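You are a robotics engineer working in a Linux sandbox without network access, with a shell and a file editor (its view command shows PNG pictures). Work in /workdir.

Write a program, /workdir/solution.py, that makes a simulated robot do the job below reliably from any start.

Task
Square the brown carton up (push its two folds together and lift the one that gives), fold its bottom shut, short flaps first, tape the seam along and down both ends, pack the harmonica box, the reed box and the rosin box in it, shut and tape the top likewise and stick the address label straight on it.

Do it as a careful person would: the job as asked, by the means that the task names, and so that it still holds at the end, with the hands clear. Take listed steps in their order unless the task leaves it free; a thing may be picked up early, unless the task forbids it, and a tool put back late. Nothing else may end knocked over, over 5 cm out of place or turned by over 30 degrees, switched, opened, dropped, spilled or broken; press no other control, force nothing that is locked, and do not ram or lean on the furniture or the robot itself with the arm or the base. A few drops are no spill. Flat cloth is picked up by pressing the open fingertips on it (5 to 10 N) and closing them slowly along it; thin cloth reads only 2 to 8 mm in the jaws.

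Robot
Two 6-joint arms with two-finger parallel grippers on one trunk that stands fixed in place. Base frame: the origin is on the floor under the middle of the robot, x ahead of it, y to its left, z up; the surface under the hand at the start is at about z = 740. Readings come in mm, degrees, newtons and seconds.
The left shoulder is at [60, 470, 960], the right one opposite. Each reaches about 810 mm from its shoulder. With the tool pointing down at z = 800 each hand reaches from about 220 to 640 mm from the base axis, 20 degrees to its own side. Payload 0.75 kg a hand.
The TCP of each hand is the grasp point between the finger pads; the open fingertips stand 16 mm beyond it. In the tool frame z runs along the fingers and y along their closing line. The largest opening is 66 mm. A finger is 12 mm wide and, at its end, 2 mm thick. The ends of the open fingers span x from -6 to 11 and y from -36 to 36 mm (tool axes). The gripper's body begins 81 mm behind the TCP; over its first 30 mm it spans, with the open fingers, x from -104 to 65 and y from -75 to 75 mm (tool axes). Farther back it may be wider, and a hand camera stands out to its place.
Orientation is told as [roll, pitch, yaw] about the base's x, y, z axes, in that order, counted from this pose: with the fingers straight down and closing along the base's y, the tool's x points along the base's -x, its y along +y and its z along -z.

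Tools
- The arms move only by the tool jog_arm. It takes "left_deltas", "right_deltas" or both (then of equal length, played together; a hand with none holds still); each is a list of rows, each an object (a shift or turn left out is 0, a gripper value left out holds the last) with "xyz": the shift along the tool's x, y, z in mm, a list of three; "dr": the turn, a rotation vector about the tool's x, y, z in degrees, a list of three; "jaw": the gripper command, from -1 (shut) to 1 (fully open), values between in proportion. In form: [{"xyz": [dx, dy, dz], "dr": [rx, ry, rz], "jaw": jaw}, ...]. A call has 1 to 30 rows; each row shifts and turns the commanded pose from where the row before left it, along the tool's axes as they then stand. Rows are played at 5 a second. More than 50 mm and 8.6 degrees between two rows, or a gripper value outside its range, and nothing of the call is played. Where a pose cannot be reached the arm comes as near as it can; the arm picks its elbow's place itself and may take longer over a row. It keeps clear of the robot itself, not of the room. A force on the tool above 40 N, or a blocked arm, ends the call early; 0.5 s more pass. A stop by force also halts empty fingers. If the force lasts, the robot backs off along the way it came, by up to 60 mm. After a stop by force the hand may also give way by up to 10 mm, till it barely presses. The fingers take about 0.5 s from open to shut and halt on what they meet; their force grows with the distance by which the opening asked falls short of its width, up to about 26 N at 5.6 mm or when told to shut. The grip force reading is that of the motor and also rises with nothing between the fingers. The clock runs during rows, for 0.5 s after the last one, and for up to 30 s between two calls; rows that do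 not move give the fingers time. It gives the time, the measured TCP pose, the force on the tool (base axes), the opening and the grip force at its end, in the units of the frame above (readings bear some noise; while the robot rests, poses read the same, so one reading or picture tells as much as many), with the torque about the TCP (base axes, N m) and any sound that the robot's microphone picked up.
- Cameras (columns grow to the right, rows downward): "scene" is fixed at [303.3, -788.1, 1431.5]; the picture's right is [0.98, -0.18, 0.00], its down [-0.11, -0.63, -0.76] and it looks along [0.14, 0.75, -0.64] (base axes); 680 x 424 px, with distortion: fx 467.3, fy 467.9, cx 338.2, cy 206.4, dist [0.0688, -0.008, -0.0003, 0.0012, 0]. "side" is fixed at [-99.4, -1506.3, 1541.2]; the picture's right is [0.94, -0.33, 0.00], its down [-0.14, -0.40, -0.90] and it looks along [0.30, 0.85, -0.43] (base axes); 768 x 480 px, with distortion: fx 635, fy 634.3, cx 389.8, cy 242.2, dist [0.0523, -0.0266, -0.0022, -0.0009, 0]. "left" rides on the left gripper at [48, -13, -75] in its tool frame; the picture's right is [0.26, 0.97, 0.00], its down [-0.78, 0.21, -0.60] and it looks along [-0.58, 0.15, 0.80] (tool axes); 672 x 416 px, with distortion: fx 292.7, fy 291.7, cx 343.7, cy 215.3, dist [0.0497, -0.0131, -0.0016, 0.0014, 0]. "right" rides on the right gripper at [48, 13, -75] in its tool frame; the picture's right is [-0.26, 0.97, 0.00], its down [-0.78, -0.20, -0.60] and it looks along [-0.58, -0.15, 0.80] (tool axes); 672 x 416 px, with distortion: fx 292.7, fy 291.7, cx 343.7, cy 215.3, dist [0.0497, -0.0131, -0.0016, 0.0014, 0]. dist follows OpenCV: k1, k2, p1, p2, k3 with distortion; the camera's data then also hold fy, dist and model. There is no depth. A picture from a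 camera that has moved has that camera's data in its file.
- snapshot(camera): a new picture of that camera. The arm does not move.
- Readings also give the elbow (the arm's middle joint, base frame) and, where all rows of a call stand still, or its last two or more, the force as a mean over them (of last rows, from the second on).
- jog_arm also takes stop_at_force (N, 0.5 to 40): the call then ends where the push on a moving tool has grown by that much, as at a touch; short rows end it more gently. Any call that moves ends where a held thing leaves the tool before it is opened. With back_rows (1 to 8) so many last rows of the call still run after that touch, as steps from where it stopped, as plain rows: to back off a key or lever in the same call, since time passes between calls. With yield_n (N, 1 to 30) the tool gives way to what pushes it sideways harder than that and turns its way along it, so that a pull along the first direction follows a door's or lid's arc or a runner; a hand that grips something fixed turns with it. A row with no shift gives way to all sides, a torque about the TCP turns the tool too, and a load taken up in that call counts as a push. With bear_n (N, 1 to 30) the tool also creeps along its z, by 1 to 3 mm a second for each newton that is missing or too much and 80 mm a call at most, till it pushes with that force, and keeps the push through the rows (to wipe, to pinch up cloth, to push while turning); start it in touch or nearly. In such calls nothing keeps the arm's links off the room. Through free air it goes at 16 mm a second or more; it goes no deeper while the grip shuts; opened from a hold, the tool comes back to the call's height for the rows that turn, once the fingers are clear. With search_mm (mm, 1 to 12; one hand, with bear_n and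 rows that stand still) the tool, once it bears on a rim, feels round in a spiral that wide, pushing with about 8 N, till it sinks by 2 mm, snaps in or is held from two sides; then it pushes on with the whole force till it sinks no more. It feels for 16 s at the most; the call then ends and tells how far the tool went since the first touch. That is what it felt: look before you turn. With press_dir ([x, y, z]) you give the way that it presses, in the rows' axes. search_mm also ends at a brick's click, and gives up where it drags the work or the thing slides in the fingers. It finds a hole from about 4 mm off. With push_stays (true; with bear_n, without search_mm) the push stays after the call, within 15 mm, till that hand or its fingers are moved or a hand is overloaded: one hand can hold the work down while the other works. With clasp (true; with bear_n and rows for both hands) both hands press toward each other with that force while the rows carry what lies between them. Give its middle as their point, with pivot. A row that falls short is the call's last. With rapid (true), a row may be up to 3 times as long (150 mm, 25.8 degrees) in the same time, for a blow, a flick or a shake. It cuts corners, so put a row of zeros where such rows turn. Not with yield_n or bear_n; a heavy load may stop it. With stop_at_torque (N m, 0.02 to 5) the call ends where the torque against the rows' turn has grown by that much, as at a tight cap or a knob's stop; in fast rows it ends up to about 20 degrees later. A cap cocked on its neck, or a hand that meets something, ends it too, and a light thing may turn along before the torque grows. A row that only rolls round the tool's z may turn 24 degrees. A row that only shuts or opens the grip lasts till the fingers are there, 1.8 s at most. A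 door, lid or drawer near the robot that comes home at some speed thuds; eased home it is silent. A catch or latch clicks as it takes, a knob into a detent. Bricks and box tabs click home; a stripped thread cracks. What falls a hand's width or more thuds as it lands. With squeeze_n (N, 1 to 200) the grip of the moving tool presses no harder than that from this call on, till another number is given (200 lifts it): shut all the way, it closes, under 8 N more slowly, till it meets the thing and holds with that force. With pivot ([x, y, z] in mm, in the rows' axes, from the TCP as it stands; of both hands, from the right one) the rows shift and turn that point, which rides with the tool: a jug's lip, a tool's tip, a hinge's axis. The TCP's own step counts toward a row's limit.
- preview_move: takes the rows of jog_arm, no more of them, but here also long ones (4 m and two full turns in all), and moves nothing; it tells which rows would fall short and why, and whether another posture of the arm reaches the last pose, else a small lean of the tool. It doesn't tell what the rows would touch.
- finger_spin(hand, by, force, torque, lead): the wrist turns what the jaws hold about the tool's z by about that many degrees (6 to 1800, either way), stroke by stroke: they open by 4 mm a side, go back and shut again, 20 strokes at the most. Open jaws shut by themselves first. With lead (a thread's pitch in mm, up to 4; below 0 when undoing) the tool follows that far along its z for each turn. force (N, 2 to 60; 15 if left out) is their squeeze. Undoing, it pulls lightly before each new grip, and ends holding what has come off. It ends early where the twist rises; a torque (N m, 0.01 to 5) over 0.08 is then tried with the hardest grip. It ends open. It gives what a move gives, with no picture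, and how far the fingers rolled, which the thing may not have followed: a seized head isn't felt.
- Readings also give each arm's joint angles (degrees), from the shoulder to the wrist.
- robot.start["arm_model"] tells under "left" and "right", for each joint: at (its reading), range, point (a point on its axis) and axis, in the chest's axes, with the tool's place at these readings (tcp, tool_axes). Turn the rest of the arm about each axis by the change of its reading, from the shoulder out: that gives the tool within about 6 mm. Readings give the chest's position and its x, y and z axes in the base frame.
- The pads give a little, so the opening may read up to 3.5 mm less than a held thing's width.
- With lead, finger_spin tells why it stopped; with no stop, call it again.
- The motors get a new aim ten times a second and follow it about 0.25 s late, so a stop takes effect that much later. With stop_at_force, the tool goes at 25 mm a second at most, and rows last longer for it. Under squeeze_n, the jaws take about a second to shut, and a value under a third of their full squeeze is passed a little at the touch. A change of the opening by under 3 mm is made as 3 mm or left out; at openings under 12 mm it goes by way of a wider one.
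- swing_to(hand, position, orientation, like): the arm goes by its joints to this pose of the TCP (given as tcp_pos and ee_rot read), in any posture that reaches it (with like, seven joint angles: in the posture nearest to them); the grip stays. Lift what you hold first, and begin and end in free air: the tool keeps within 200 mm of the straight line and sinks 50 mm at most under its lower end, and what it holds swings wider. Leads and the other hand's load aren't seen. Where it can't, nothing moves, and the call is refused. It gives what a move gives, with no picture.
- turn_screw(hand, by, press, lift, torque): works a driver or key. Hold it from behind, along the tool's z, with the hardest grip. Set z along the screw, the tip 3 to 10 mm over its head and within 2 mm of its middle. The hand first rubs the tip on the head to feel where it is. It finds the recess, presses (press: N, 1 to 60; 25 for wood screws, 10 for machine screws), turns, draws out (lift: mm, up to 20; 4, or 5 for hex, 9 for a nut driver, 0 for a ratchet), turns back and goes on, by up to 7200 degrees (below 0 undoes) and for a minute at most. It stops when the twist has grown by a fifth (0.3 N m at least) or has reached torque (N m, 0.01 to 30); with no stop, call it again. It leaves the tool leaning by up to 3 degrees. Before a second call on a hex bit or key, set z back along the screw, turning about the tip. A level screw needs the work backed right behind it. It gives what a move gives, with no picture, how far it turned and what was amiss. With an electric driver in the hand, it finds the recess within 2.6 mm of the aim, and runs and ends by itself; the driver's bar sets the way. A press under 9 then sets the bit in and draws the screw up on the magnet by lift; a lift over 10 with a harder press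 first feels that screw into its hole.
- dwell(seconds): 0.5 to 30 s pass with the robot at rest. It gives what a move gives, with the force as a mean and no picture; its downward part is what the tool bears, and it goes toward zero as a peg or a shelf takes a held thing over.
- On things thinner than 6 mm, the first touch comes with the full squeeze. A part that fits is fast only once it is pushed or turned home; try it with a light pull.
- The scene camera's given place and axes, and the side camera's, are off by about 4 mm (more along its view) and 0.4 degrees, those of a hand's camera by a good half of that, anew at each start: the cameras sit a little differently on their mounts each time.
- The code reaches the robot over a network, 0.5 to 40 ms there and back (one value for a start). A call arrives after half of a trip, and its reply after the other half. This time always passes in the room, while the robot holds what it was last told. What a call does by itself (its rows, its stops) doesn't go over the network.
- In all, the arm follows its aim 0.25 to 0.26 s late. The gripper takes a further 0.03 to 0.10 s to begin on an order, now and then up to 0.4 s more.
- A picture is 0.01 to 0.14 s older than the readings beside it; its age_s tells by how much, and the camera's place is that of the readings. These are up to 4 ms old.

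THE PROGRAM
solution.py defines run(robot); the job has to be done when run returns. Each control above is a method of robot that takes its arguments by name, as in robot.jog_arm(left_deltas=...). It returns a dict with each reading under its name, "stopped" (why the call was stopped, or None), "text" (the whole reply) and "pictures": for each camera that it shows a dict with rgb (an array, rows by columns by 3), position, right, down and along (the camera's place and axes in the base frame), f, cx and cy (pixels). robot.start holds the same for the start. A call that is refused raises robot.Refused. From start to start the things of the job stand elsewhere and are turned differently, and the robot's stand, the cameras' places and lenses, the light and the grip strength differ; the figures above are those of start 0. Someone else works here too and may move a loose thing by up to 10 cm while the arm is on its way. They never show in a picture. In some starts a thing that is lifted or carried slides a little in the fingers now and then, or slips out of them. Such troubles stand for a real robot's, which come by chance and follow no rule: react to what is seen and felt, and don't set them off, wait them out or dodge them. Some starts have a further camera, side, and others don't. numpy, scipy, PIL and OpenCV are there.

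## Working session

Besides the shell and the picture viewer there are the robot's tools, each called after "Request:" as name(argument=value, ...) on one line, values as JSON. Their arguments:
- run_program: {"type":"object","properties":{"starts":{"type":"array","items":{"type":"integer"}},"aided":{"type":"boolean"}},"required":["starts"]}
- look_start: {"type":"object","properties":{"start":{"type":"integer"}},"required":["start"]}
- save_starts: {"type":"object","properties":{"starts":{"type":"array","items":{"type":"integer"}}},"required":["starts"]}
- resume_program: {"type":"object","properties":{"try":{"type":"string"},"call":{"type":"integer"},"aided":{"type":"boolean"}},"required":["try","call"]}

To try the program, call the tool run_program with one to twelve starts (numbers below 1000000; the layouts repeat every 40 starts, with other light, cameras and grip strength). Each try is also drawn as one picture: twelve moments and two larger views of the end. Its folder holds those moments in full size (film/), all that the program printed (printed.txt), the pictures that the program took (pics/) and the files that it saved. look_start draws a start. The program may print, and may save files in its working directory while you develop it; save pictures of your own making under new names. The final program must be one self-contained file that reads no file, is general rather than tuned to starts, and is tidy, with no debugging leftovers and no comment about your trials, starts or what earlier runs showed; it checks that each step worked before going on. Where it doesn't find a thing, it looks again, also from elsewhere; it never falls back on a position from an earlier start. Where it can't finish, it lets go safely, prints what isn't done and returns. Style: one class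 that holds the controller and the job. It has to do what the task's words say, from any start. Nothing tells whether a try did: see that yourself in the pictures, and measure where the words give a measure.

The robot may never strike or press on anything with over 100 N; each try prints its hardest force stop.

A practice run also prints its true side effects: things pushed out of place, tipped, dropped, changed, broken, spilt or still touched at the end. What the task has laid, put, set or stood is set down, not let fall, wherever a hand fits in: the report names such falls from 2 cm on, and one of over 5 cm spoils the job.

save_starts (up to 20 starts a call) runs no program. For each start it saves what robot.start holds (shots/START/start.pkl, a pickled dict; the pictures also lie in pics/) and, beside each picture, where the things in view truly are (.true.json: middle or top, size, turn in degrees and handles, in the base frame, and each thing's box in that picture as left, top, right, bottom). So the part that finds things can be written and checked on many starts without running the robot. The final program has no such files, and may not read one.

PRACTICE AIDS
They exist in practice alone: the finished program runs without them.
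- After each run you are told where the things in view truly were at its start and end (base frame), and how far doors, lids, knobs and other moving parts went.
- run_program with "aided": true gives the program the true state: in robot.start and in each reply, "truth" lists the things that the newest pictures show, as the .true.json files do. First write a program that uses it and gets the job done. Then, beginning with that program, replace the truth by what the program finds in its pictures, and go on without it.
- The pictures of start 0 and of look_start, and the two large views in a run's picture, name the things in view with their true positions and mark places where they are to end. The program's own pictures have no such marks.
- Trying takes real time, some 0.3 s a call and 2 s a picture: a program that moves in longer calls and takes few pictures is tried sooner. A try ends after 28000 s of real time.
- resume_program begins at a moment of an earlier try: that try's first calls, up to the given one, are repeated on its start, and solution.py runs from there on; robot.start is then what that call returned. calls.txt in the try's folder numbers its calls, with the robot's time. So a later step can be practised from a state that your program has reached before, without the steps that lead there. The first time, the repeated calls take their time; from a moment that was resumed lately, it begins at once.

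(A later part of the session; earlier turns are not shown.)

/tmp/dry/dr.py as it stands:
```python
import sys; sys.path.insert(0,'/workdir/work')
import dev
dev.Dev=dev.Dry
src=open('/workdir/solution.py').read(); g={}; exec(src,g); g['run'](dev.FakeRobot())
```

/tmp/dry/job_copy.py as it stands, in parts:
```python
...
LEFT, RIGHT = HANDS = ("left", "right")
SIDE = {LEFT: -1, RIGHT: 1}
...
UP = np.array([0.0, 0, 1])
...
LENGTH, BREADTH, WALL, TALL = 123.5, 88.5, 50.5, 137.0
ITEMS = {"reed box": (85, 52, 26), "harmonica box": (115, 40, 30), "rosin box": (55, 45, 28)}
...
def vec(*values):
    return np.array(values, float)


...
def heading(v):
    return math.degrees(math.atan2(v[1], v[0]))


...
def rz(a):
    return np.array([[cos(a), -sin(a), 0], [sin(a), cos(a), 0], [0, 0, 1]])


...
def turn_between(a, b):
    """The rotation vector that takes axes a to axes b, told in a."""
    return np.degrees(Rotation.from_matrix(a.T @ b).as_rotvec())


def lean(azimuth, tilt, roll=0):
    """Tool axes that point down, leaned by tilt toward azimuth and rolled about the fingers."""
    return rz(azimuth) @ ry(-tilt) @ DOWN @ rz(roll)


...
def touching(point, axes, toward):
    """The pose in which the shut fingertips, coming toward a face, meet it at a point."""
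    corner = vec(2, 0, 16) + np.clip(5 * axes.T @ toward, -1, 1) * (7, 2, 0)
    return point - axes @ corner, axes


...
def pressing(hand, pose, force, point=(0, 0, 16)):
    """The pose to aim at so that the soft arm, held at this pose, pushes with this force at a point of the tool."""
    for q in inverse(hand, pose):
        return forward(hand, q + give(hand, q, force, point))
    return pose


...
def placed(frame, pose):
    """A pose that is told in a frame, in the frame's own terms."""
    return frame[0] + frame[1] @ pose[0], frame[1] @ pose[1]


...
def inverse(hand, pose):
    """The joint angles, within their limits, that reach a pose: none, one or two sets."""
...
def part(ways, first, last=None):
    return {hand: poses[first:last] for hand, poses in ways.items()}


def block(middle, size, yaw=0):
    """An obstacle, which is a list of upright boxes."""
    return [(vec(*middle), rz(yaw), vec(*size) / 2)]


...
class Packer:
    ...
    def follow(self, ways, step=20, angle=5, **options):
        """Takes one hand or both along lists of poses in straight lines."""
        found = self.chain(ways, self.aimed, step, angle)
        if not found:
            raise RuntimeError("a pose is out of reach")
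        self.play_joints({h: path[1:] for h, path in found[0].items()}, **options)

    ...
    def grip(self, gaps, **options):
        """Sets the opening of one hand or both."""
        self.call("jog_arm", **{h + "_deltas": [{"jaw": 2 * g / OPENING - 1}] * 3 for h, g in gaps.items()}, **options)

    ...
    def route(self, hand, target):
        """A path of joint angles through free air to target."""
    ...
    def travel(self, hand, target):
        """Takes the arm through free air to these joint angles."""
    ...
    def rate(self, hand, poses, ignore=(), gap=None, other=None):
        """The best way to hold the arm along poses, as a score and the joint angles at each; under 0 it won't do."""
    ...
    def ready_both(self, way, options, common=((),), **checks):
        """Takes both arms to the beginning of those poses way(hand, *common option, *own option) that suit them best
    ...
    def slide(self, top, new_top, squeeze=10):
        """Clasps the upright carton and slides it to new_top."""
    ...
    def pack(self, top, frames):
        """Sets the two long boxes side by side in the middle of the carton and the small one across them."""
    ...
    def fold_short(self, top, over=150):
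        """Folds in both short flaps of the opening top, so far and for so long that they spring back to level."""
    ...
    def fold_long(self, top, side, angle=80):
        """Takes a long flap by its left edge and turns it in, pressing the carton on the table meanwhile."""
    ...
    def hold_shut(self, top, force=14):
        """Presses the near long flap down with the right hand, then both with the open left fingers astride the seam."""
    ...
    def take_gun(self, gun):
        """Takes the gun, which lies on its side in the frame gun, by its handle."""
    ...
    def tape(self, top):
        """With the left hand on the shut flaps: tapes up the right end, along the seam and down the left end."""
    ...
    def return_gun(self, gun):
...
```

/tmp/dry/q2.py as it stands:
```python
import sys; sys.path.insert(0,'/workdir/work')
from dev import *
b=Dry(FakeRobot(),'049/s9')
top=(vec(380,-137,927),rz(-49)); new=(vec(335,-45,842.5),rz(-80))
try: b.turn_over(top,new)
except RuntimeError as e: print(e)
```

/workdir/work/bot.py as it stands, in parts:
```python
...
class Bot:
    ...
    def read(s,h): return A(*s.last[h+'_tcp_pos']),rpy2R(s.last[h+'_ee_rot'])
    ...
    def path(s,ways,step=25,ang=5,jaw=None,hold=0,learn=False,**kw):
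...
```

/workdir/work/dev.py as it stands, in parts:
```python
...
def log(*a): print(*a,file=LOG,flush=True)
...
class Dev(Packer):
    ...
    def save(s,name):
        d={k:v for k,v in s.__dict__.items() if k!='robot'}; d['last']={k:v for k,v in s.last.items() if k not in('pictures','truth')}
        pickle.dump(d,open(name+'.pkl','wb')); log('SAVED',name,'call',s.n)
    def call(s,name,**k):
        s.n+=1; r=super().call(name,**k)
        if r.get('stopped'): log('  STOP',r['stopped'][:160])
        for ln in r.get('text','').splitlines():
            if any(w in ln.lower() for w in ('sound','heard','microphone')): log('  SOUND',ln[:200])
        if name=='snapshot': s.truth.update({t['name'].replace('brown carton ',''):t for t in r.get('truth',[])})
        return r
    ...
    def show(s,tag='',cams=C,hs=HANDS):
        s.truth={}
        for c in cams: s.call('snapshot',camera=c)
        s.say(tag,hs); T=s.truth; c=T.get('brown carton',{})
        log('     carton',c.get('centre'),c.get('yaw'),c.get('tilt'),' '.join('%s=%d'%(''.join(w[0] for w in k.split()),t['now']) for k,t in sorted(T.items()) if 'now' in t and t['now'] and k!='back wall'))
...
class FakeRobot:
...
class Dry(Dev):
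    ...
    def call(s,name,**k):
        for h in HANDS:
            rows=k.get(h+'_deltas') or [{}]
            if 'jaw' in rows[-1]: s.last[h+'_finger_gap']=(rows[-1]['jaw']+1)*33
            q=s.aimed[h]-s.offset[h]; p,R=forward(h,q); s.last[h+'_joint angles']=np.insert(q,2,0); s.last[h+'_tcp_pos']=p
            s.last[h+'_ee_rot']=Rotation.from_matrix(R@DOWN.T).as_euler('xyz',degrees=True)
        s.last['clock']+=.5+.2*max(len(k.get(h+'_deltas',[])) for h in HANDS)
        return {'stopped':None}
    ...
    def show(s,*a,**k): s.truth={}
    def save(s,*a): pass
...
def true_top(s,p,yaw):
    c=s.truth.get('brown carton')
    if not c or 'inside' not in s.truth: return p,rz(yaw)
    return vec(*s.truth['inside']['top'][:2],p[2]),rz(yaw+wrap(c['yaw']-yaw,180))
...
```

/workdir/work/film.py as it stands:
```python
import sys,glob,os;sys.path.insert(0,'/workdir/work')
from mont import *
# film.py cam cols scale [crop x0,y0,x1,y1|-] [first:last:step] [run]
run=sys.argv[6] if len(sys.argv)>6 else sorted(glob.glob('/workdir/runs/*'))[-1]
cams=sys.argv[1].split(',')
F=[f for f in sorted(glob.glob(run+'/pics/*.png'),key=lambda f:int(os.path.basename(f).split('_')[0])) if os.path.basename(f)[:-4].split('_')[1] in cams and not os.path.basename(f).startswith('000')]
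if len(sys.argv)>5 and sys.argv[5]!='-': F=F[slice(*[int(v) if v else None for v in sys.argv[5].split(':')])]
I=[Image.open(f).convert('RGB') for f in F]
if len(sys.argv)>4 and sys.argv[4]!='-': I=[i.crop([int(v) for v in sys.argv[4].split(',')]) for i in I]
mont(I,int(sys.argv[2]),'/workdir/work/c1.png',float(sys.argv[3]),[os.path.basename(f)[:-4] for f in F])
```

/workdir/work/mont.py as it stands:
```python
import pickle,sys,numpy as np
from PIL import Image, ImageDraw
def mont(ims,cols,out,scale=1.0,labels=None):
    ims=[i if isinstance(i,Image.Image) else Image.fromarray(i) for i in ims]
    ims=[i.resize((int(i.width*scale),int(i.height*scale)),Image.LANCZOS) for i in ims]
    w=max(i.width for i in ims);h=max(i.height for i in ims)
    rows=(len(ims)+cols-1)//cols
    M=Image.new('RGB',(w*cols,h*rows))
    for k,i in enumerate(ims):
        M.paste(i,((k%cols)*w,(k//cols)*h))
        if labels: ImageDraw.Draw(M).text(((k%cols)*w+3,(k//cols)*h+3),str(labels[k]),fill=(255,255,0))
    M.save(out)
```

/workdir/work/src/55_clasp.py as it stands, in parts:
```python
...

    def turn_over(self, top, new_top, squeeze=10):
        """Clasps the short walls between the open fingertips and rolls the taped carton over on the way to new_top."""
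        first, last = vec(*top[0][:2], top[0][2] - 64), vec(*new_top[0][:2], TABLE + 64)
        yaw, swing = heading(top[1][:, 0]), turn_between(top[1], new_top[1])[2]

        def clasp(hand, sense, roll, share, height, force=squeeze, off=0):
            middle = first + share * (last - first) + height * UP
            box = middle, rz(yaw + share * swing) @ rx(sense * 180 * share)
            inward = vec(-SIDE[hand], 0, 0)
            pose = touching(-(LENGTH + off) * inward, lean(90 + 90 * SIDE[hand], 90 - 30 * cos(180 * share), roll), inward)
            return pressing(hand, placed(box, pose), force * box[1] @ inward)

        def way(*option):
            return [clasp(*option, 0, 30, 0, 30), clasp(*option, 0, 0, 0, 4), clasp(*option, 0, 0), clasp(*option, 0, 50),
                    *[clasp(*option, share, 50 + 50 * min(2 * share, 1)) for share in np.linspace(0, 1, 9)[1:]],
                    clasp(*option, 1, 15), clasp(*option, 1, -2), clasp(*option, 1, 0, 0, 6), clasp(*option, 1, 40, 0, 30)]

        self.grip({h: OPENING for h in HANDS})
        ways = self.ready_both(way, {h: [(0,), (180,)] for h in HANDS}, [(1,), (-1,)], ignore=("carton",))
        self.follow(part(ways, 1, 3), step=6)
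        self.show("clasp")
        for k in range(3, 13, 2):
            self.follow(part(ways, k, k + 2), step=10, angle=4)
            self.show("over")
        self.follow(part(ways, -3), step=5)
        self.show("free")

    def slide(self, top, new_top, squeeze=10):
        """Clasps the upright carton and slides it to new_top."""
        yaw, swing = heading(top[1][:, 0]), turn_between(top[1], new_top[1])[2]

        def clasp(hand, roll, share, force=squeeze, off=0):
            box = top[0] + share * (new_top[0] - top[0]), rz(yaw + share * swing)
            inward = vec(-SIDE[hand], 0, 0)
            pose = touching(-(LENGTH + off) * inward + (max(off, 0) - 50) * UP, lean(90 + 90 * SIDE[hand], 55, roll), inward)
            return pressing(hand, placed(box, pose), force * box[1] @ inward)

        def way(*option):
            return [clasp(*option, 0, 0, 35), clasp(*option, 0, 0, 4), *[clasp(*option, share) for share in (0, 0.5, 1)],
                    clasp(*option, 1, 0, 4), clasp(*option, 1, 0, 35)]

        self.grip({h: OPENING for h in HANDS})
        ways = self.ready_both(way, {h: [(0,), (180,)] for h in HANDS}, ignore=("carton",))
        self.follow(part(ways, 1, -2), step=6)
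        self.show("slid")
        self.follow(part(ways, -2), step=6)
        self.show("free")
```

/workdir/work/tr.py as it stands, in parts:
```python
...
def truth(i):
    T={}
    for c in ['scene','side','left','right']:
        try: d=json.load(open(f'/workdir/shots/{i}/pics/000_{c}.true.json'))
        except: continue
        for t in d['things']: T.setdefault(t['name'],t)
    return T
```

```bash
cd /workdir; python3 - <<'E'
p='work/src/55_clasp.py'; s=open(p).read()
a=s.index('    def turn_over'); b=s.index('    def slide')
s=s[:a]+'''    def turn_over(self, top, new_top, squeeze=10):
        """Clasps the short walls between the open fingertips and rolls the taped carton over on the way to new_top."""
        first, last = top[0] - 64 * UP, vec(*new_top[0][:2], TABLE + 64)
        aloft = vec(*(first + last)[:2] / 2, TABLE + 225)
        yaw, swing = heading(top[1][:, 0]), turn_between(top[1], new_top[1])[2]

        def clasp(hand, sense, tilt, roll, middle, share, over, force=squeeze, off=0):
            box = middle, rz(yaw + share * swing) @ rx(sense * over)
            inward = vec(-SIDE[hand], 0, 0)
            pose = touching(-(LENGTH + off) * inward, lean(90 + 90 * SIDE[hand], 90 - (90 - tilt) * cos(over), roll), inward)
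            return pressing(hand, placed(box, pose), force * box[1] @ inward)

        def way(*option):
            steps = [(first + 30 * UP, 0, 0, 0, 30), (first, 0, 0, 0, 4), (first, 0, 0), (first + 40 * UP, 0.1, 0),
                     *[(aloft, 1, over) for over in np.linspace(0, 180, 9)],
                     (last + 100 * UP, 1, 180), (last + 15 * UP, 1, 180), (last - 2 * UP, 1, 180), (last, 1, 180, 0, 6),
                     (last + 30 * UP, 1, 180, 0, 30)]
            return [clasp(*option, *step) for step in steps]

        self.grip({h: OPENING for h in HANDS})
        ways = self.ready_both(way, {h: list(itertools.product((50, 60), (0, 180))) for h in HANDS}, [(1,), (-1,)],
                               ignore=("carton",))
        self.follow(part(ways, 1, 3), step=6)
        self.show("clasp")
        for k in range(3, 15, 2):
            self.follow(part(ways, k, k + 2), step=10, angle=4)
            self.show("over")
        self.follow(part(ways, -3), step=5)
        self.show("free")

'''+s[b:]
open(p,'w').write(s)
E
cd /tmp/dry; python3 q2.py
```

```text
   both choose (1, 60, 0) (1, 50, 180) score 7
```

```bash
cd /workdir; cat >> work/dev.py <<'E'
GUNF=(vec(414,-586,769),rz(10))
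def tt(b,top):
    top=b.true_top(top[0],heading(top[1][:,0])); log('TOP',top[0],round(heading(top[1][:,0]))); return top
def room(b,top,h): b.room['carton']=block((*top[0][:2],(740+top[0][2]+h)/2),(247,177,top[0][2]+h-740),heading(top[1][:,0]))
def park(b): b.travel(RIGHT,inverse(RIGHT,(vec(380,-520,1020),lean(0,20,0)))[0])
E
cat > solution.py <<'E'
import sys; sys.path.insert(0,'/workdir/work')
from dev import *
def run(robot):
    b=Dev(robot,'049/s9')
    top=(vec(380,-137,927),rz(-49))
    new=(vec(335,-45,842.5),rz(-80))
    b.turn_over(top,new)
    b.save('s11')
    top=tt(b,new); room(b,top,86); park(b)
    b.F['rosin box']=(vec(513,178,754),rz(156))
    b.pack(top,b.F)
    b.show('packed',('scene','side','left')); log([(k,t['centre'],t['yaw'],t['tilt']) for k,t in b.truth.items() if k in ITEMS])
    top=tt(b,top); room(b,top,86)
    b.save('s12')
    b.fold_short(top); park(b)
    for side in (1,-1):
        top=tt(b,top); b.fold_long(top,side)
    b.save('s13')
    top=tt(b,top); room(b,top,70)
    new=(vec(395,-135,842.5),rz(-50))
    b.slide(top,new)
    top=tt(b,new); room(b,top,70)
    b.save('s14')
    b.hold_shut(top)
    top=tt(b,top); room(b,top,3)
    b.take_gun(GUNF)
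    b.save('s15')
    b.tape(top)
    b.return_gun(GUNF); log(b.truth.get('blue tape gun'))
    b.save('s16')
E
cd /tmp/dry; python3 dr.py
```

```text
   both choose (1, 60, 0) (1, 50, 180) score 7
   reed box [-0.2  0.  -1. ] score 7
   harmonica box [-0.2  0.  -1. ] score 12
   rosin box [-0.2  0.  -1. ] score 17
   both choose (180,) (180,) score 15
   left chooses (85, 180) score 25
   left chooses (75, 0) score 25
left [(-5, (0,)), (-1000, (180,))]
[305. 127. 833.] 283 [(array([  40.,   20.,  136.,  123.,   39., -155.]), 38), (array([ 40.,  20., 136., -57., -39.,  25.]), 38)]
[310.  96. 802.] 310 [(array([  44.,   29.,  130.,  130.,   39., -160.]), 31), (array([ 44.,  29., 130., -50., -39.,  20.]), 31)]
[307.  79. 807.] 319 [(array([  46.,   29.,  128.,  131.,   39., -160.]), 29), (array([ 46.,  29., 128., -49., -39.,  20.]), 29)]
[309.  26. 810.] 344 [(array([  59.,   31.,  122.,  169.,   31., -174.]), 17), (array([ 59.,  31., 122., -11., -31.,   6.]), 17)]
[318. -32. 810.] 405 [(array([  68.,   37.,  107., -140.,   25.,  154.]), 17), (array([ 68.,  37., 107.,  40., -25., -26.]), 17)]
[303. -25. 802.] 397 [(array([  70.,   37.,  109., -139.,   25.,  154.]), 5), (array([ 70.,  37., 109.,  41., -25., -26.]), 5)]
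[283.  -1. 833.] 366 [(array([  71.,   29.,  117., -136.,   25.,  151.]), -2), (array([ 71.,  29., 117.,  44., -25., -29.]), -2)]
right [(-10, (0,)), (-12, (180,))]
[ 365. -217.  833.] 346 [(array([  15.,   26.,  122.,   74.,   58., -142.]), 80), (array([  15.,   26.,  122., -106.,  -58.,   38.]), 80)]
[ 360. -186.  802.] 353 [(array([  20.,   32.,  120.,   80.,   55., -146.]), 49), (array([  20.,   32.,  120., -100.,  -55.,   34.]), 49)]
[ 347. -167.  800.] 355 [(array([  24.,   33.,  119.,   82.,   55., -146.]), 47), (array([ 24.,  33., 119., -98., -55.,  34.]), 47)]
[ 406. -194.  798.] 448 [(array([  17.,   43.,   96.,   59.,   71., -137.]), 44), (array([  17.,   43.,   96., -121.,  -71.,   43.]), 44)]
[ 466. -214.  796.] 541 [(array([  15.,   58.,   65.,   46.,   92., -132.]), 24), (array([  15.,   58.,   65., -134.,  -92.,   48.]), 24)]
[ 487. -245.  802.] 543 [(array([  11.,   57.,   64.,   46.,   93., -132.]), 13), (array([  11.,   57.,   64., -134.,  -93.,   48.]), 13)]
[ 507. -269.  833.] 558 [(array([   8.,   57.,   57.,   45.,   99., -129.]), -7), (array([   8.,   57.,   57., -135.,  -99.,   51.]), -7)]Traceback (most recent call last):
  File "/tmp/dry/dr.py", line 4, in <module>
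    src=open('/workdir/solution.py').read(); g={}; exec(src,g); g['run'](dev.FakeRobot())
                                                                ~~~~~~~~^^^^^^^^^^^^^^^^^
  File "<string>", line 21, in run
  File "/tmp/dry/job_copy.py", line 684, in slide
    ways = self.ready_both(way, {h: [(0,), (180,)] for h in HANDS}, ignore=("carton",))
  File "/workdir/work/dev.py", line 75, in _both
    try: return Packer.ready_both(s,way,options,common,**k)
                ~~~~~~~~~~~~~~~~~^^^^^^^^^^^^^^^^^^^^^^^^^^
  File "/tmp/dry/job_copy.py", line 503, in ready_both
    raise RuntimeError("the two hands have no room or reach for the next move")
RuntimeError: the two hands have no room or reach for the next move
```

```bash
cd /workdir; python3 - <<'E'
p='work/src/55_clasp.py'; s=open(p).read()
s=s.replace("def clasp(hand, roll, share, force","def clasp(hand, tilt, roll, share, force").replace("lean(90 + 90 * SIDE[hand], 55, roll)","lean(90 + 90 * SIDE[hand], tilt, roll)")
s=s.replace('''{h: [(0,), (180,)] for h in HANDS}, ignore=("carton",))
        self.follow(part(ways, 1, -2)''','''{h: list(itertools.product((35, 45, 55), (0, 180))) for h in HANDS}, ignore=("carton",))
        self.follow(part(ways, 1, -2)''')
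s=s.replace("clasp(*option, 0, 0, 35)","clasp(*option, 0, 0, 25)").replace("clasp(*option, 1, 0, 35)","clasp(*option, 1, 0, 25)")
open(p,'w').write(s)
E
sed -i "s/    top=(vec(380,-137,927),rz(-49))/    top=(vec(380,-137,927),rz(-49)); b.room['leaflet']=block((820,-260,890),(240,440,300))/" solution.py; cd /tmp/dry; python3 dr.py
```

```text
   both choose (1, 60, 0) (1, 50, 180) score 7
   reed box [-0.2  0.  -1. ] score 7
   harmonica box [-0.2  0.  -1. ] score 12
   rosin box [-0.2  0.  -1. ] score 17
   both choose (180,) (180,) score 15
   left chooses (85, 180) score 25
   left chooses (75, 0) score 25
   both choose (55, 0) (35, 180) score 9
   both choose (35, 0) (25, 0) score 22
   right chooses () score 12
   right chooses () score 13
   left chooses (-45, 50, 0) score 19
   right chooses () score 11
```

Request:
resume_program(try="049_start1", call=271, aided=true)

```text
start 1: the program crashed; ended at 541 s after 24 calls; force stops 1, the hardest at 41 N; side effects: post carton front bottom is still touched; picture: runs/050_start1/film.png
truly, at the start (base frame, mm): brown carton middle [390.0, -165.0, 742.0], turned -90.0 degrees; harmonica box middle [274.0, 33.0, 755.0], turned 102.0 degrees; brown carton inside top [345.0, -165.0, 828.0], turned -90.0 degrees; reed box middle [369.0, 109.0, 753.0], turned -75.0 degrees; rosin box middle [513.0, 178.0, 754.0], turned 156.0 degrees; address label middle [520.0, 70.0, 815.0], turned -90.0 degrees; brown carton back wall middle [390.0, -335.0, 752.0], turned to 178.0 degrees (shut 90.0, open 0.0); brown carton back top flap middle [484.0, -335.0, 752.0], turned to 0.0 degrees (shut 90.0, open 0.0); brown carton front top flap middle [484.0, -165.0, 742.0], turned to 0.0 degrees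 (shut 90.0, open 0.0); brown carton left wall middle [390.0, -130.0, 749.0], turned to 2.0 degrees (shut 90.0, open 0.0); brown carton left top flap middle [480.0, -130.0, 749.0], turned to 0.0 degrees (shut 90.0, open 0.0); brown carton back bottom flap middle [296.0, -335.0, 752.0], turned to 0.0 degrees (shut 90.0, open 0.0); brown carton front bottom flap middle [296.0, -165.0, 742.0], turned to 0.0 degrees (shut 90.0, open 0.0); brown carton left bottom flap middle [300.0, -130.0, 749.0], turned to 0.0 degrees (shut 90.0, open 0.0); label feeder middle [546.0, 70.0, 777.0], turned -90.0 degrees; blue tape gun middle [414.0, -586.0, 769.0], turned 10.0 degrees
truly, at the end (base frame, mm): brown carton middle [338.0, -118.0, 876.0], turned -59.0 degrees; harmonica box middle [365.0, 371.0, 755.0], turned -180.0 degrees; brown carton inside top [412.0, -74.0, 921.0], turned -59.0 degrees; reed box middle [368.0, 270.0, 753.0], turned 0.0 degrees; rosin box middle [513.0, 178.0, 754.0], turned 156.0 degrees; address label middle [520.0, 70.0, 815.0], turned -90.0 degrees; brown carton front bottom flap middle [375.0, -96.0, 927.0], turned to 90.2 degrees (shut 90.0, open 0.0); brown carton left wall middle [350.0, 30.0, 876.0], turned to 89.3 degrees (shut 90.0, open 0.0); brown carton right bottom flap middle [453.0, -142.0, 923.0], turned to 90.0 degrees (shut 90.0, open 0.0); brown carton left top flap middle [350.0, 30.0, 787.0], turned to -0.0 degrees (shut 90.0, open 0.0); brown carton left bottom flap middle [372.0, -7.0, 923.0], turned to 90.0 degrees (shut 90.0, open 0.0); brown carton back bottom flap middle [451.0, -53.0, 927.0], turned to 90.2 degrees (shut 90.0, open 0.0); brown carton front top flap middle [338.0, -118.0, 783.0], turned to -0.0 degrees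 (shut 90.0, open 0.0); brown carton back wall middle [488.0, -31.0, 876.0], turned to 90.7 degrees (shut 90.0, open 0.0); brown carton back top flap middle [488.0, -31.0, 783.0], turned to 0.2 degrees (shut 90.0, open 0.0); label feeder middle [546.0, 70.0, 777.0], turned -90.0 degrees
truly, parts that move: brown carton back wall turns from 90 (shut) to 0 (open) degrees: 178 at the start, 45 to 178 on the way, 90.7 at the end; brown carton back top flap turns from 90 (shut) to 0 (open) degrees: 0 at the start, -0.1 to 4.3 on the way, 0.2 at the end; brown carton front top flap turns from 90 (shut) to 0 (open) degrees: 0 at the start, -9.9 to 2.4 on the way, -0 at the end; brown carton left wall turns from 90 (shut) to 0 (open) degrees: 2 at the start, 2 to 135 on the way, 89.3 at the end; brown carton left top flap turns from 90 (shut) to 0 (open) degrees: 0 at the start, 0 to 0 on the way, -0 at the end; brown carton back bottom flap turns from 90 (shut) to 0 (open) degrees: 0 at the start, -5.6 to 90.3 on the way, 90.2 at the end; brown carton front bottom flap turns from 90 (shut) to 0 (open) degrees: 0 at the start, -0.1 to 90.3 on the way, 90.2 at the end; brown carton left bottom flap turns from 90 (shut) to 0 (open) degrees: 0 at the start, 0 to 149.8 on the way, 90 at the end
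Traceback (most recent call last):
  File "solution.py", line 7, in run
    b.turn_over(top,new)
    ~~~~~~~~~~~^^^^^^^^^
  File "/workdir/runs/050_start1/job_copy.py", line 664, in turn_over
    self.follow(part(ways, k, k + 2), step=10, angle=4)
    ~~~~~~~~~~~^^^^^^^^^^^^^^^^^^^^^^^^^^^^^^^^^^^^^^^^
  File "/workdir/runs/050_start1/job_copy.py", line 321, in follow
    self.play_joints({h: path[1:] for h, path in found[0].items()}, **options)
    ~~~~~~~~~~~~~~~~^^^^^^^^^^^^^^^^^^^^^^^^^^^^^^^^^^^^^^^^^^^^^^^^^^^^^^^^^^
  File "/workdir/runs/050_start1/job_copy.py", line 288, in play_joints
    raise RuntimeError("a move was stopped: " + stopped)
RuntimeError: a move was stopped: stopped in row 13 (right hand): the force on the tool passed its limit at 41 N (the readings are from after the stop); the commanded pose is now the measured one
```

```bash
cd /workdir; work/lg | cut -c1-170; python3 work/film.py scene,side 4 0.55 100,20,660,420 -
```

```text
   both choose (1, 60, 0) (1, 50, 180) score 7
clasp #279 t=519 L p[289 -32 867] e[-12.9  -0.2  -9.7] F[-12  18   2] g65.5 R p[ 473 -244  864] e[ 18.1 -27.6  -2.1] F[14 -9  0] g65.7
     carton [315.0, -192.0, 876.0] -49.0 90 bbf=90 btf=0 fbf=90 ftf=1 lbf=90 lw=89 rbf=90 rw=89
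over #282 t=524 L p[326  38 971] e[ 2.2  1.7 -3.5] F[ 0  0 -5] g65.5 R p[ 371 -212  970] e[ 0.9  0.6 -1.3] F[ 6  0 -1] g65.7
     carton [289.0, -135.0, 876.0] -67.0 90 bbf=90 btf=0 fbf=90 ftf=1 lbf=90 lw=89 rbf=90 rw=89
over #285 t=528 L p[323  37 970] e[ 0.4  1.  -1.8] F[ 1 -2  4] g65.5 R p[ 370 -214  965] e[ 1.1  0.3 -0.3] F[1 1 3] g65.7
     carton [289.0, -135.0, 876.0] -67.0 90 bbf=90 btf=0 fbf=90 ftf=1 lbf=90 lw=89 rbf=90 rw=89
over #288 t=531 L p[322  37 966] e[-0.1  0.3 -2.7] F[-4  3  3] g65.5 R p[ 374 -213  973] e[ 3.  -1.4  8.3] F[-6 -3 11] g64.3
     carton [321.0, -121.0, 876.0] -65.0 90 bbf=90 btf=3 fbf=90 ftf=-9 lbf=90 lw=89 rbf=90 rw=89
over #291 t=534 L p[324  40 964] e[ 1.6  1.2 -3.7] F[-1 -1 -4] g65.5 R p[ 375 -211  967] e[ 2.3 -0.1 -1.7] F[ 1  0 -4] g65.7
     carton [339.0, -117.0, 876.0] -59.0 90 bbf=90 btf=1 fbf=90 ftf=-1 lbf=90 lw=89 rbf=90 rw=89
over #294 t=538 L p[324  40 968] e[ 0.8  1.3 -2.9] F[ 6 -4 -2] g65.5 R p[ 371 -209  973] e[ 2.1  1.6 -0.9] F[ 7  1 -2] g65.7
     carton [339.0, -117.0, 876.0] -59.0 90 bbf=90 btf=1 fbf=90 ftf=-1 lbf=90 lw=89 rbf=90 rw=89
  STOP stopped in row 13 (right hand): the force on the tool passed its limit at 41 N (the readings are from after the stop); the commanded pose is now the measured on
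```

View /workdir/work/c1.png

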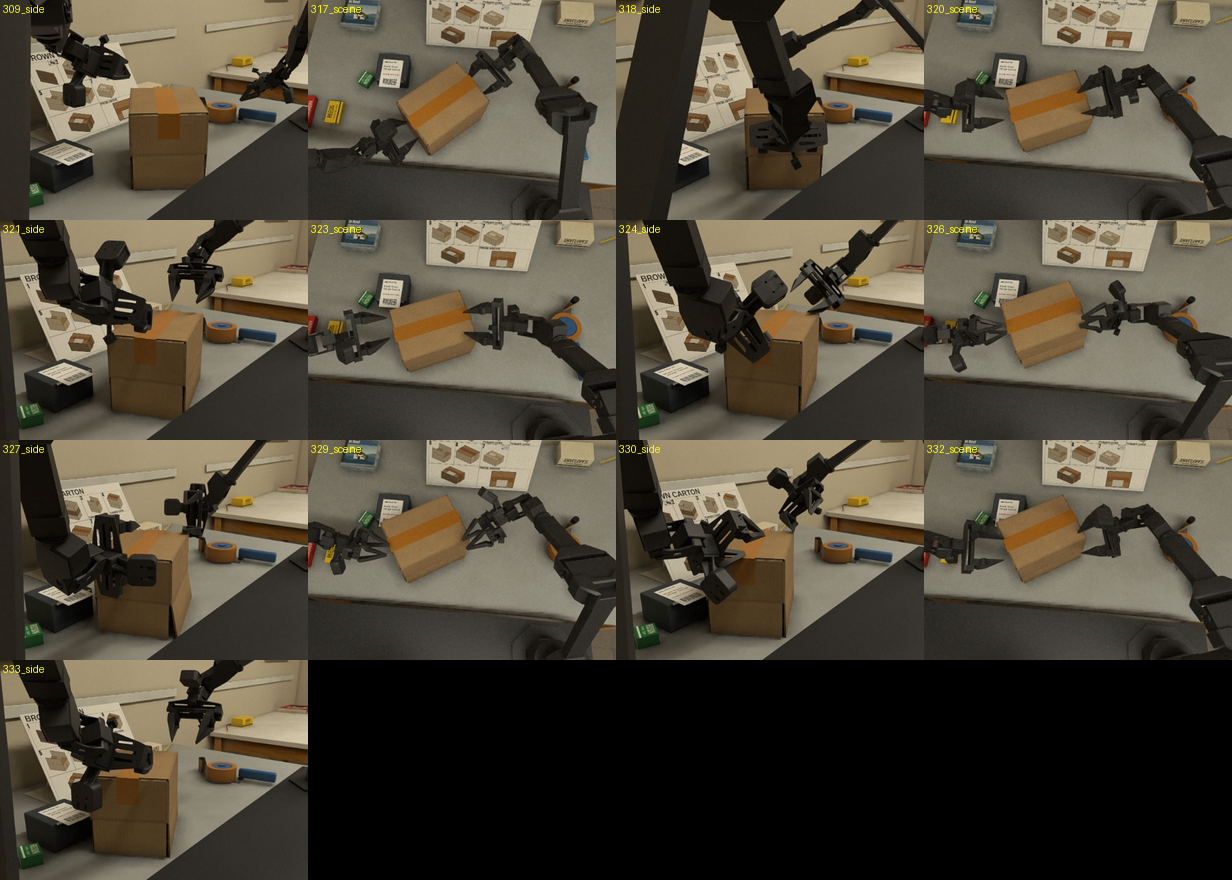

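```bash
cd /workdir; cat > solution.py <<'E'
import sys; sys.path.insert(0,'/workdir/work')
from dev import *
def run(robot):
    b=Dev(robot,'049/s9')
    top=(vec(380,-137,927),rz(-49)); b.room['leaflet']=block((820,-260,890),(240,440,300))
    new=(vec(350,-110,927),rz(-80))
    b.slide(top,new)
    top=tt(b,new); room(b,top,3)
    b.save('s1')
    def clasp(hand,tilt,roll,up,force,off=0):
        inward=vec(-SIDE[hand],0,0); box=(top[0]+(up-64)*UP,top[1])
        return pressing(hand,placed(box,touching(-(LENGTH+off)*inward,lean(90+90*SIDE[hand],tilt,roll),inward)),force*box[1]@inward)
    for tilt,force in ((55,10),(55,18),(75,10),(88,10),(88,18)):
        log('TEST',tilt,force)
        way=lambda h,r:[clasp(h,tilt,r,0,0,20),clasp(h,tilt,r,0,0,4),*[clasp(h,tilt,r,u,force) for u in (0,15,30,0)],clasp(h,tilt,r,0,0,20)]
        try: ways=b.ready_both(way,{h:[(0,),(180,)] for h in HANDS},ignore=('carton',))
        except RuntimeError as e: log(e); continue
        b.follow(part(ways,1,3),step=6); b.show('clasp',('scene',))
        for k in (3,4):
            b.follow(part(ways,k,k+1),step=5); b.show('up',('scene',))
        b.call('dwell',seconds=4); b.show('dwelt',('scene',))
        b.follow(part(ways,5),step=5); b.show('free',('scene',))
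        top=tt(b,top)
E
cd /tmp/dry; python3 dr.py
```

```text
   both choose (35, 0) (35, 180) score 17
   both choose (180,) (180,) score 21
   both choose (180,) (180,) score 26
   both choose (180,) (180,) score 25
   both choose (0,) (0,) score 16
   both choose (0,) (0,) score 23
```

Request:
resume_program(try="049_start1", call=271, aided=true)

```text
start 1: the program ran to its end; ended at 666 s after 57 calls; force stops 0; side effects: none; picture: runs/051_start1/film.png
truly, at the start (base frame, mm): brown carton middle [390.0, -165.0, 742.0], turned -90.0 degrees; harmonica box middle [274.0, 33.0, 755.0], turned 102.0 degrees; brown carton inside top [345.0, -165.0, 828.0], turned -90.0 degrees; reed box middle [369.0, 109.0, 753.0], turned -75.0 degrees; rosin box middle [513.0, 178.0, 754.0], turned 156.0 degrees; address label middle [520.0, 70.0, 815.0], turned -90.0 degrees; brown carton back wall middle [390.0, -335.0, 752.0], turned to 178.0 degrees (shut 90.0, open 0.0); brown carton back top flap middle [484.0, -335.0, 752.0], turned to 0.0 degrees (shut 90.0, open 0.0); brown carton front top flap middle [484.0, -165.0, 742.0], turned to 0.0 degrees (shut 90.0, open 0.0); brown carton left wall middle [390.0, -130.0, 749.0], turned to 2.0 degrees (shut 90.0, open 0.0); brown carton left top flap middle [480.0, -130.0, 749.0], turned to 0.0 degrees (shut 90.0, open 0.0); brown carton back bottom flap middle [296.0, -335.0, 752.0], turned to 0.0 degrees (shut 90.0, open 0.0); brown carton front bottom flap middle [296.0, -165.0, 742.0], turned to 0.0 degrees (shut 90.0, open 0.0); brown carton left bottom flap middle [300.0, -130.0, 749.0], turned to 0.0 degrees (shut 90.0, open 0.0); label feeder middle [546.0, 70.0, 777.0],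 turned -90.0 degrees; blue tape gun middle [414.0, -586.0, 769.0], turned 10.0 degrees
truly, at the end (base frame, mm): brown carton middle [289.0, -113.0, 876.0], turned -77.0 degrees; harmonica box middle [365.0, 371.0, 755.0], turned -180.0 degrees; brown carton inside top [374.0, -94.0, 921.0], turned -77.0 degrees; reed box middle [368.0, 270.0, 753.0], turned 0.0 degrees; rosin box middle [513.0, 178.0, 754.0], turned 156.0 degrees; address label middle [520.0, 70.0, 815.0], turned -90.0 degrees; brown carton right wall middle [401.0, -214.0, 876.0], turned to 89.3 degrees (shut 90.0, open 0.0); brown carton right top flap middle [401.0, -214.0, 787.0], turned to 0.0 degrees (shut 90.0, open 0.0); brown carton right bottom flap middle [392.0, -172.0, 923.0], turned to 89.9 degrees (shut 90.0, open 0.0); brown carton back bottom flap middle [417.0, -86.0, 927.0], turned to 90.2 degrees (shut 90.0, open 0.0); brown carton front bottom flap middle [331.0, -104.0, 927.0], turned to 90.2 degrees (shut 90.0, open 0.0); brown carton back wall middle [459.0, -77.0, 876.0], turned to 90.7 degrees (shut 90.0, open 0.0); brown carton front top flap middle [290.0, -113.0, 783.0], turned to 1.1 degrees (shut 90.0, open 0.0); brown carton back top flap middle [458.0, -77.0, 783.0], turned to 0.7 degrees (shut 90.0, open 0.0); label feeder middle [546.0, 70.0, 777.0], turned -90.0 degrees; brown carton left bottom flap middle [356.0, -18.0, 923.0], turned to 89.9 degrees (shut 90.0, open 0.0)
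truly, parts that move: brown carton back wall turns from 90 (shut) to 0 (open) degrees: 178 at the start, 90.6 to 178 on the way, 90.7 at the end; brown carton back top flap turns from 90 (shut) to 0 (open) degrees: 0 at the start, 0 to 0.8 on the way, 0.7 at the end; brown carton front top flap turns from 90 (shut) to 0 (open) degrees: 0 at the start, 0 to 2 on the way, 1.1 at the end; brown carton left wall turns from 90 (shut) to 0 (open) degrees: 2 at the start, 2 to 89.4 on the way, 89.3 at the end; brown carton left top flap turns from 90 (shut) to 0 (open) degrees: 0 at the start, 0 to 0 on the way, -0 at the end; brown carton back bottom flap turns from 90 (shut) to 0 (open) degrees: 0 at the start, 0 to 90.3 on the way, 90.2 at the end; brown carton front bottom flap turns from 90 (shut) to 0 (open) degrees: 0 at the start, 0 to 90.2 on the way, 90.2 at the end; brown carton left bottom flap turns from 90 (shut) to 0 (open) degrees: 0 at the start, 0 to 90 on the way, 89.9 at the end
```

```bash
cd /workdir; work/lg | cut -c1-150 | sed 's/ bbf.*//'
```

```text
   both choose (35, 0) (35, 180) score 17
slid #281 t=531 L p[325  23 887] e[ 6.2 10.5 -9.5] F[-2  7 -2] g65.5 R p[ 374 -248  883] e[ 10.5 -17.3  -4.5] F[ 7 -8 -3] g65.7
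     carton [288.0, -120.0, 876.0] -79.0 90
free #284 t=534 L p[323  49 908] e[ 0.7 -0.1 -4. ] F[ 5 -6 -3] g65.5 R p[ 379 -271  909] e[ 0.4  1.3 -1.1] F[-1  0 -3] g65.7
     carton [288.0, -119.0, 876.0] -79.0 90
TOP [ 373. -103.  927.] -79
SAVED s1 call 284
TEST 55 10
   both choose (0,) (180,) score 22
clasp #290 t=558 L p[345  32 869] e[ 7.7 11.2 -7.9] F[-6 16  3] g65.5 R p[ 400 -241  861] e[ 12.4 -18.1  -5.5] F[  6 -12  -2] g65.7
     carton [289.0, -119.0, 876.0] -78.0 90
up #292 t=559 L p[345  33 881] e[  7.3  11.4 -10.8] F[-2 12 -5] g65.5 R p[ 400 -241  878] e[ 12.3 -17.9  -3. ] F[  2 -11  -4] g65.7
     carton [289.0, -118.0, 876.0] -78.0 90
up #294 t=561 L p[345  33 895] e[  7.6  10.8 -10.5] F[-2 12 -6] g65.5 R p[ 399 -241  893] e[ 11.  -18.   -3.3] F[  1 -10  -4] g65.7
     carton [289.0, -118.0, 876.0] -78.0 90
dwelt #296 t=565 L p[346  32 897] e[ 8.7 10.6 -8.8] F[-1 13 -4] g65.5 R p[ 399 -242  894] e[ 11.8 -18.7  -2.3] F[  2 -10  -5] g65.7
     carton [289.0, -119.0, 876.0] -78.0 90
free #298 t=569 L p[342  54 866] e[-0.1  0.7 -2. ] F[ 4 -5 -4] g65.5 R p[ 400 -262  863] e[-3.5 -0.2 -1.4] F[-2 -1  2] g65.7
     carton [289.0, -117.0, 876.0] -78.0 90
TOP [374. -99. 927.] -78
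TEST 55 18
   both choose (0,) (180,) score 24
clasp #302 t=574 L p[343  34 874] e[ 12.4  19.5 -10. ] F[-10  27   2] g65.5 R p[ 403 -238  863] e[ 23.9 -34.6  -4.7] F[  3 -20   0] g65.7
     carton [290.0, -117.0, 877.0] -78.0 90
up #304 t=575 L p[343  35 884] e[ 13.3  19.1 -14.9] F[-4 19 -6] g65.5 R p[ 404 -238  878] e[ 25.1 -34.4  -5.3] F[  4 -19  -5] g65.7
     carton [290.0, -117.0, 876.0] -78.0 90
up #306 t=576 L p[342  35 898] e[ 13.2  18.5 -14.3] F[-4 19 -5] g65.5 R p[ 404 -238  893] e[ 24.3 -34.4  -4.7] F[  4 -18  -5] g65.7
     carton [290.0, -116.0, 876.0] -77.0 90
dwelt #308 t=581 L p[344  35 900] e[ 14.5  18.3 -12.8] F[-4 20 -4] g65.5 R p[ 404 -238  894] e[ 24.7 -34.5  -4.1] F[  5 -20  -4] g65.7
     carton [290.0, -117.0, 876.0] -77.0 90
free #310 t=586 L p[339  56 867] e[-1.6 -0.8 -1.1] F[ 5 -4 -4] g65.5 R p[ 407 -258  865] e[-0.3 -0.4 -0.2] F[-6  0  1] g65.7
     carton [289.0, -113.0, 876.0] -77.0 90
TOP [374. -94. 927.] -77
TEST 75 10
   both choose (0,) (180,) score 16
the left arm doesn't get where it is sent
TEST 88 10
   both choose (0,) (180,) score 10
the left arm doesn't get where it is sent
TEST 88 18
   both choose (0,) (180,) score 10
the left arm doesn't get where it is sent
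```

```bash
cd /workdir; tail -22 runs/051_start1/calls.txt | cut -c1-220; cat runs/051_start1/film/* 2>/dev/null | head -0; ls runs/051_start1/film; python3 work/film.py scene 4 0.7 150,60,550,360 -12:
```

```text
307 581.0 s dwell
308 581.1 s snapshot
309 585.6 s jog_arm
310 585.7 s snapshot
311 591.4 s jog_arm
312 598.5 s jog_arm
313 604.2 s jog_arm
314 610.8 s jog_arm
315 617.4 s jog_arm
316 622.5 s jog_arm
317 629.3 s jog_arm
318 635.8 s jog_arm
319 641.0 s jog_arm
320 648.0 s jog_arm
321 654.5 s jog_arm
322 661.1 s jog_arm
323 662.2 s jog_arm
324 663.0 s jog_arm
325 663.7 s jog_arm
326 664.5 s jog_arm
327 665.3 s jog_arm
328 666.0 s jog_arm
00_491s.png
01_517s.png
02_534s.png
03_558s.png
04_561s.png
05_565s.png
06_574s.png
07_575s.png
08_581s.png
09_586s.png
10_655s.png
11_666s.png
```

View /workdir/runs/051_start1/film.png

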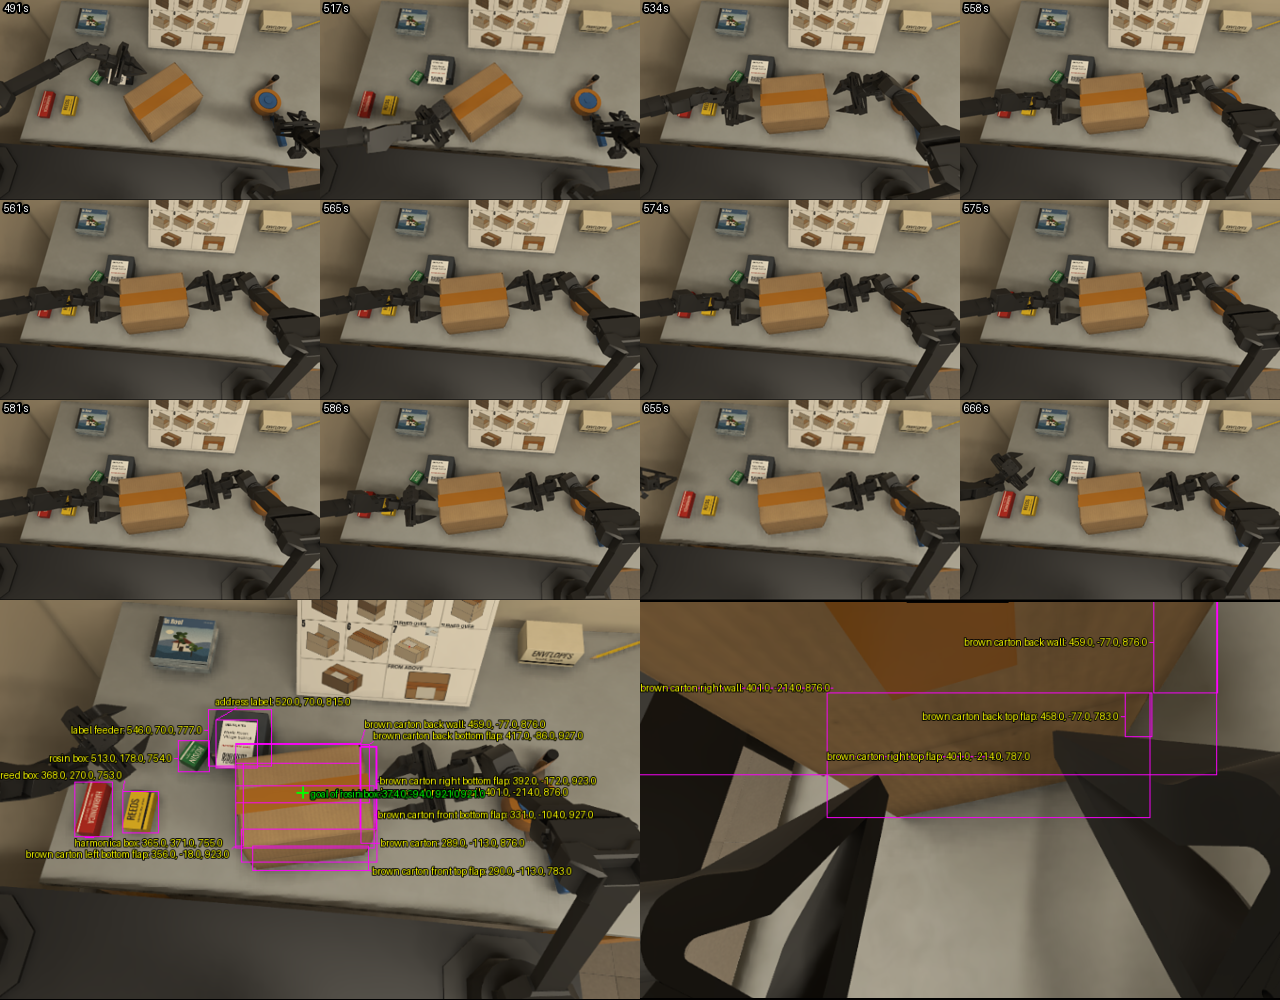

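```bash
cd /workdir; cat > /tmp/dry/q2.py <<'E'
import sys; sys.path.insert(0,'/workdir/work')
from dev import *
b=Dry(FakeRobot(),'051/s1')
top=(vec(374,-94,927),rz(-77)); room(b,top,3)
def clasp(hand,tilt,roll,up,force,off=0):
    inward=vec(-SIDE[hand],0,0); box=(top[0]+(up-64)*UP,top[1])
    return pressing(hand,placed(box,touching(-(LENGTH+off)*inward,lean(90+90*SIDE[hand],tilt,roll),inward)),force*box[1]@inward)
print(b.aimed)
for t in (55,75): print(inverse(LEFT,clasp(LEFT,t,0,0,0,20)))
b.aimed[LEFT]=min(inverse(LEFT,clasp(LEFT,55,0,0,0,20)),key=lambda q:abs(q-b.aimed[LEFT]).max())
tilt,force=75,10
way=lambda h,r:[clasp(h,tilt,r,0,0,20),clasp(h,tilt,r,0,0,4),*[clasp(h,tilt,r,u,force) for u in (0,15,30,0)],clasp(h,tilt,r,0,0,20)]
s,p=b.rate(LEFT,way(LEFT,0),ignore=('carton',)); print(s,p[0])
print(np.array(b.route(LEFT,p[0])).round()[::3])
E
cd /tmp/dry; python3 q2.py
```

```text
{'left': array([ 51.8,  15.2, 106.6,  32.2,  30.6, -52.1]), 'right': array([ 14. ,   8.7, 116.8,  41.6,  59.5,  70.6])}
[array([  45.9,   20.7,  121.3,  115.4,   27.9, -137.3]), array([ 45.9,  20.7, 121.3, -64.6, -27.9,  42.7])]
[array([  43.1,   30.1,  126.5,  139.7,   56.2, -164.6]), array([ 43.1,  30.1, 126.5, -40.3, -56.2,  15.4])]
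20.518009350460094 [ 43.1  30.1 126.5 -40.3 -56.2  15.4]
[[  46.   21.  121.  111.   27. -135.]
 [  46.   20.  121.   99.   24. -128.]
 [  46.   19.  122.   86.   22. -120.]
 [  46.   19.  122.   74.   19. -113.]
 [  45.   18.  122.   62.   16. -106.]
 [  45.   17.  122.   49.   14.  -98.]
 [  45.   17.  122.   41.   10.  -88.]
 [  45.   15.  122.   41.    4.  -72.]
 [  45.   14.  122.   41.   -2.  -55.]
 [  44.   12.  123.   41.   -8.  -39.]
 [  44.   11.  123.   37.  -13.  -25.]
 [  44.   11.  123.   25.  -16.  -16.]
 [  44.   10.  123.   14.  -19.   -8.]
 [  44.    9.  123.    2.  -22.    0.]
 [  44.    8.  123.  -10.  -25.    8.]
 [  44.    8.  123.  -21.  -28.   17.]
 [  43.    7.  123.  -33.  -31.   25.]
 [  43.    6.  123.  -45.  -34.   33.]
 [  43.    6.  124.  -57.  -37.   42.]
 [  45.    6.  125.  -58.  -39.   35.]
 [  47.    6.  126.  -54.  -40.   21.]
 [  49.    6.  128.  -50.  -42.    8.]
 [  52.    7.  130.  -46.  -43.   -6.]
 [  54.    7.  131.  -43.  -44.  -20.]
 [  56.    7.  133.  -39.  -46.  -34.]
 [  59.    8.  135.  -35.  -47.  -48.]
 [  61.    8.  136.  -31.  -48.  -62.]
 [  63.    9.  138.  -27.  -50.  -76.]
 [  64.    9.  134.  -23.  -48.  -74.]
 [  64.    8.  128.  -18.  -44.  -66.]
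 [  64.    8.  121.  -14.  -41.  -57.]
 [  64.    8.  115.   -9.  -38.  -48.]
 [  64.    8.  109.   -5.  -34.  -39.]
 [  64.    8.  102.   -1.  -31.  -30.]
 [  63.    8.   98.    5.  -27.  -26.]
 [  61.    8.   98.   14.  -22.  -32.]
 [  59.    8.   99.   23.  -17.  -38.]
 [  56.    9.   99.   31.  -12.  -43.]
 [  53.    9.  100.   31.   -4.  -52.]
 [  50.   10.  100.   31.    4.  -62.]
 [  46.   10.  101.   31.   12.  -71.]
 [  44.   10.  101.   39.   18.  -77.]
 [  41.   11.  102.   46.   24.  -84.]
 [  39.   11.  102.   54.   30.  -91.]
 [  36.   11.  103.   61.   36.  -97.]
 [  34.   12.  103.   68.   42. -104.]
 [  31.   12.  103.   76.   47. -111.]
 [  29.   12.  104.   83.   53. -118.]
 [  26.   13.  104.   90.   59. -124.]
 [  28.    9.  106.   93.   60. -117.]
 [  32.    4.  109.   93.   58. -103.]
 [  35.   -1.  111.   93.   56.  -88.]
 [  39.   -7.  114.   93.   54.  -74.]
 [  43.  -12.  116.   93.   52.  -60.]
 [  43.  -16.  122.   84.   44.  -57.]
 [  43.  -20.  129.   75.   36.  -54.]
 [  43.  -25.  135.   65.   28.  -50.]
 [  43.  -29.  141.   56.   20.  -47.]
 [  41.  -33.  141.   44.   22.  -50.]
 [  39.  -36.  140.   31.   23.  -54.]
 [  37.  -40.  140.   19.   25.  -57.]
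 [  34.  -44.  140.    7.   26.  -60.]
 [  32.  -48.  139.   -5.   27.  -63.]
 [  30.  -52.  139.  -18.   29.  -66.]
 [  28.  -55.  138.  -30.   30.  -69.]
 [  26.  -59.  138.  -42.   32.  -72.]
 [  26.  -56.  137.  -46.   28.  -69.]
 [  27.  -49.  136.  -45.   21.  -62.]
 [  29.  -42.  135.  -44.   14.  -55.]
 [  30.  -35.  134.  -44.    7.  -48.]
 [  32.  -27.  134.  -44.    0.  -41.]
 [  33.  -20.  133.  -44.   -7.  -34.]
 [  35.  -13.  132.  -44.  -14.  -27.]
 [  36.   -5.  131.  -43.  -22.  -19.]
 [  38.    2.  130.  -43.  -29.  -12.]
 [  39.   10.  129.  -42.  -37.   -4.]
 [  41.   18.  128.  -41.  -44.    3.]
 [  42.   25.  127.  -41.  -51.   10.]]
```

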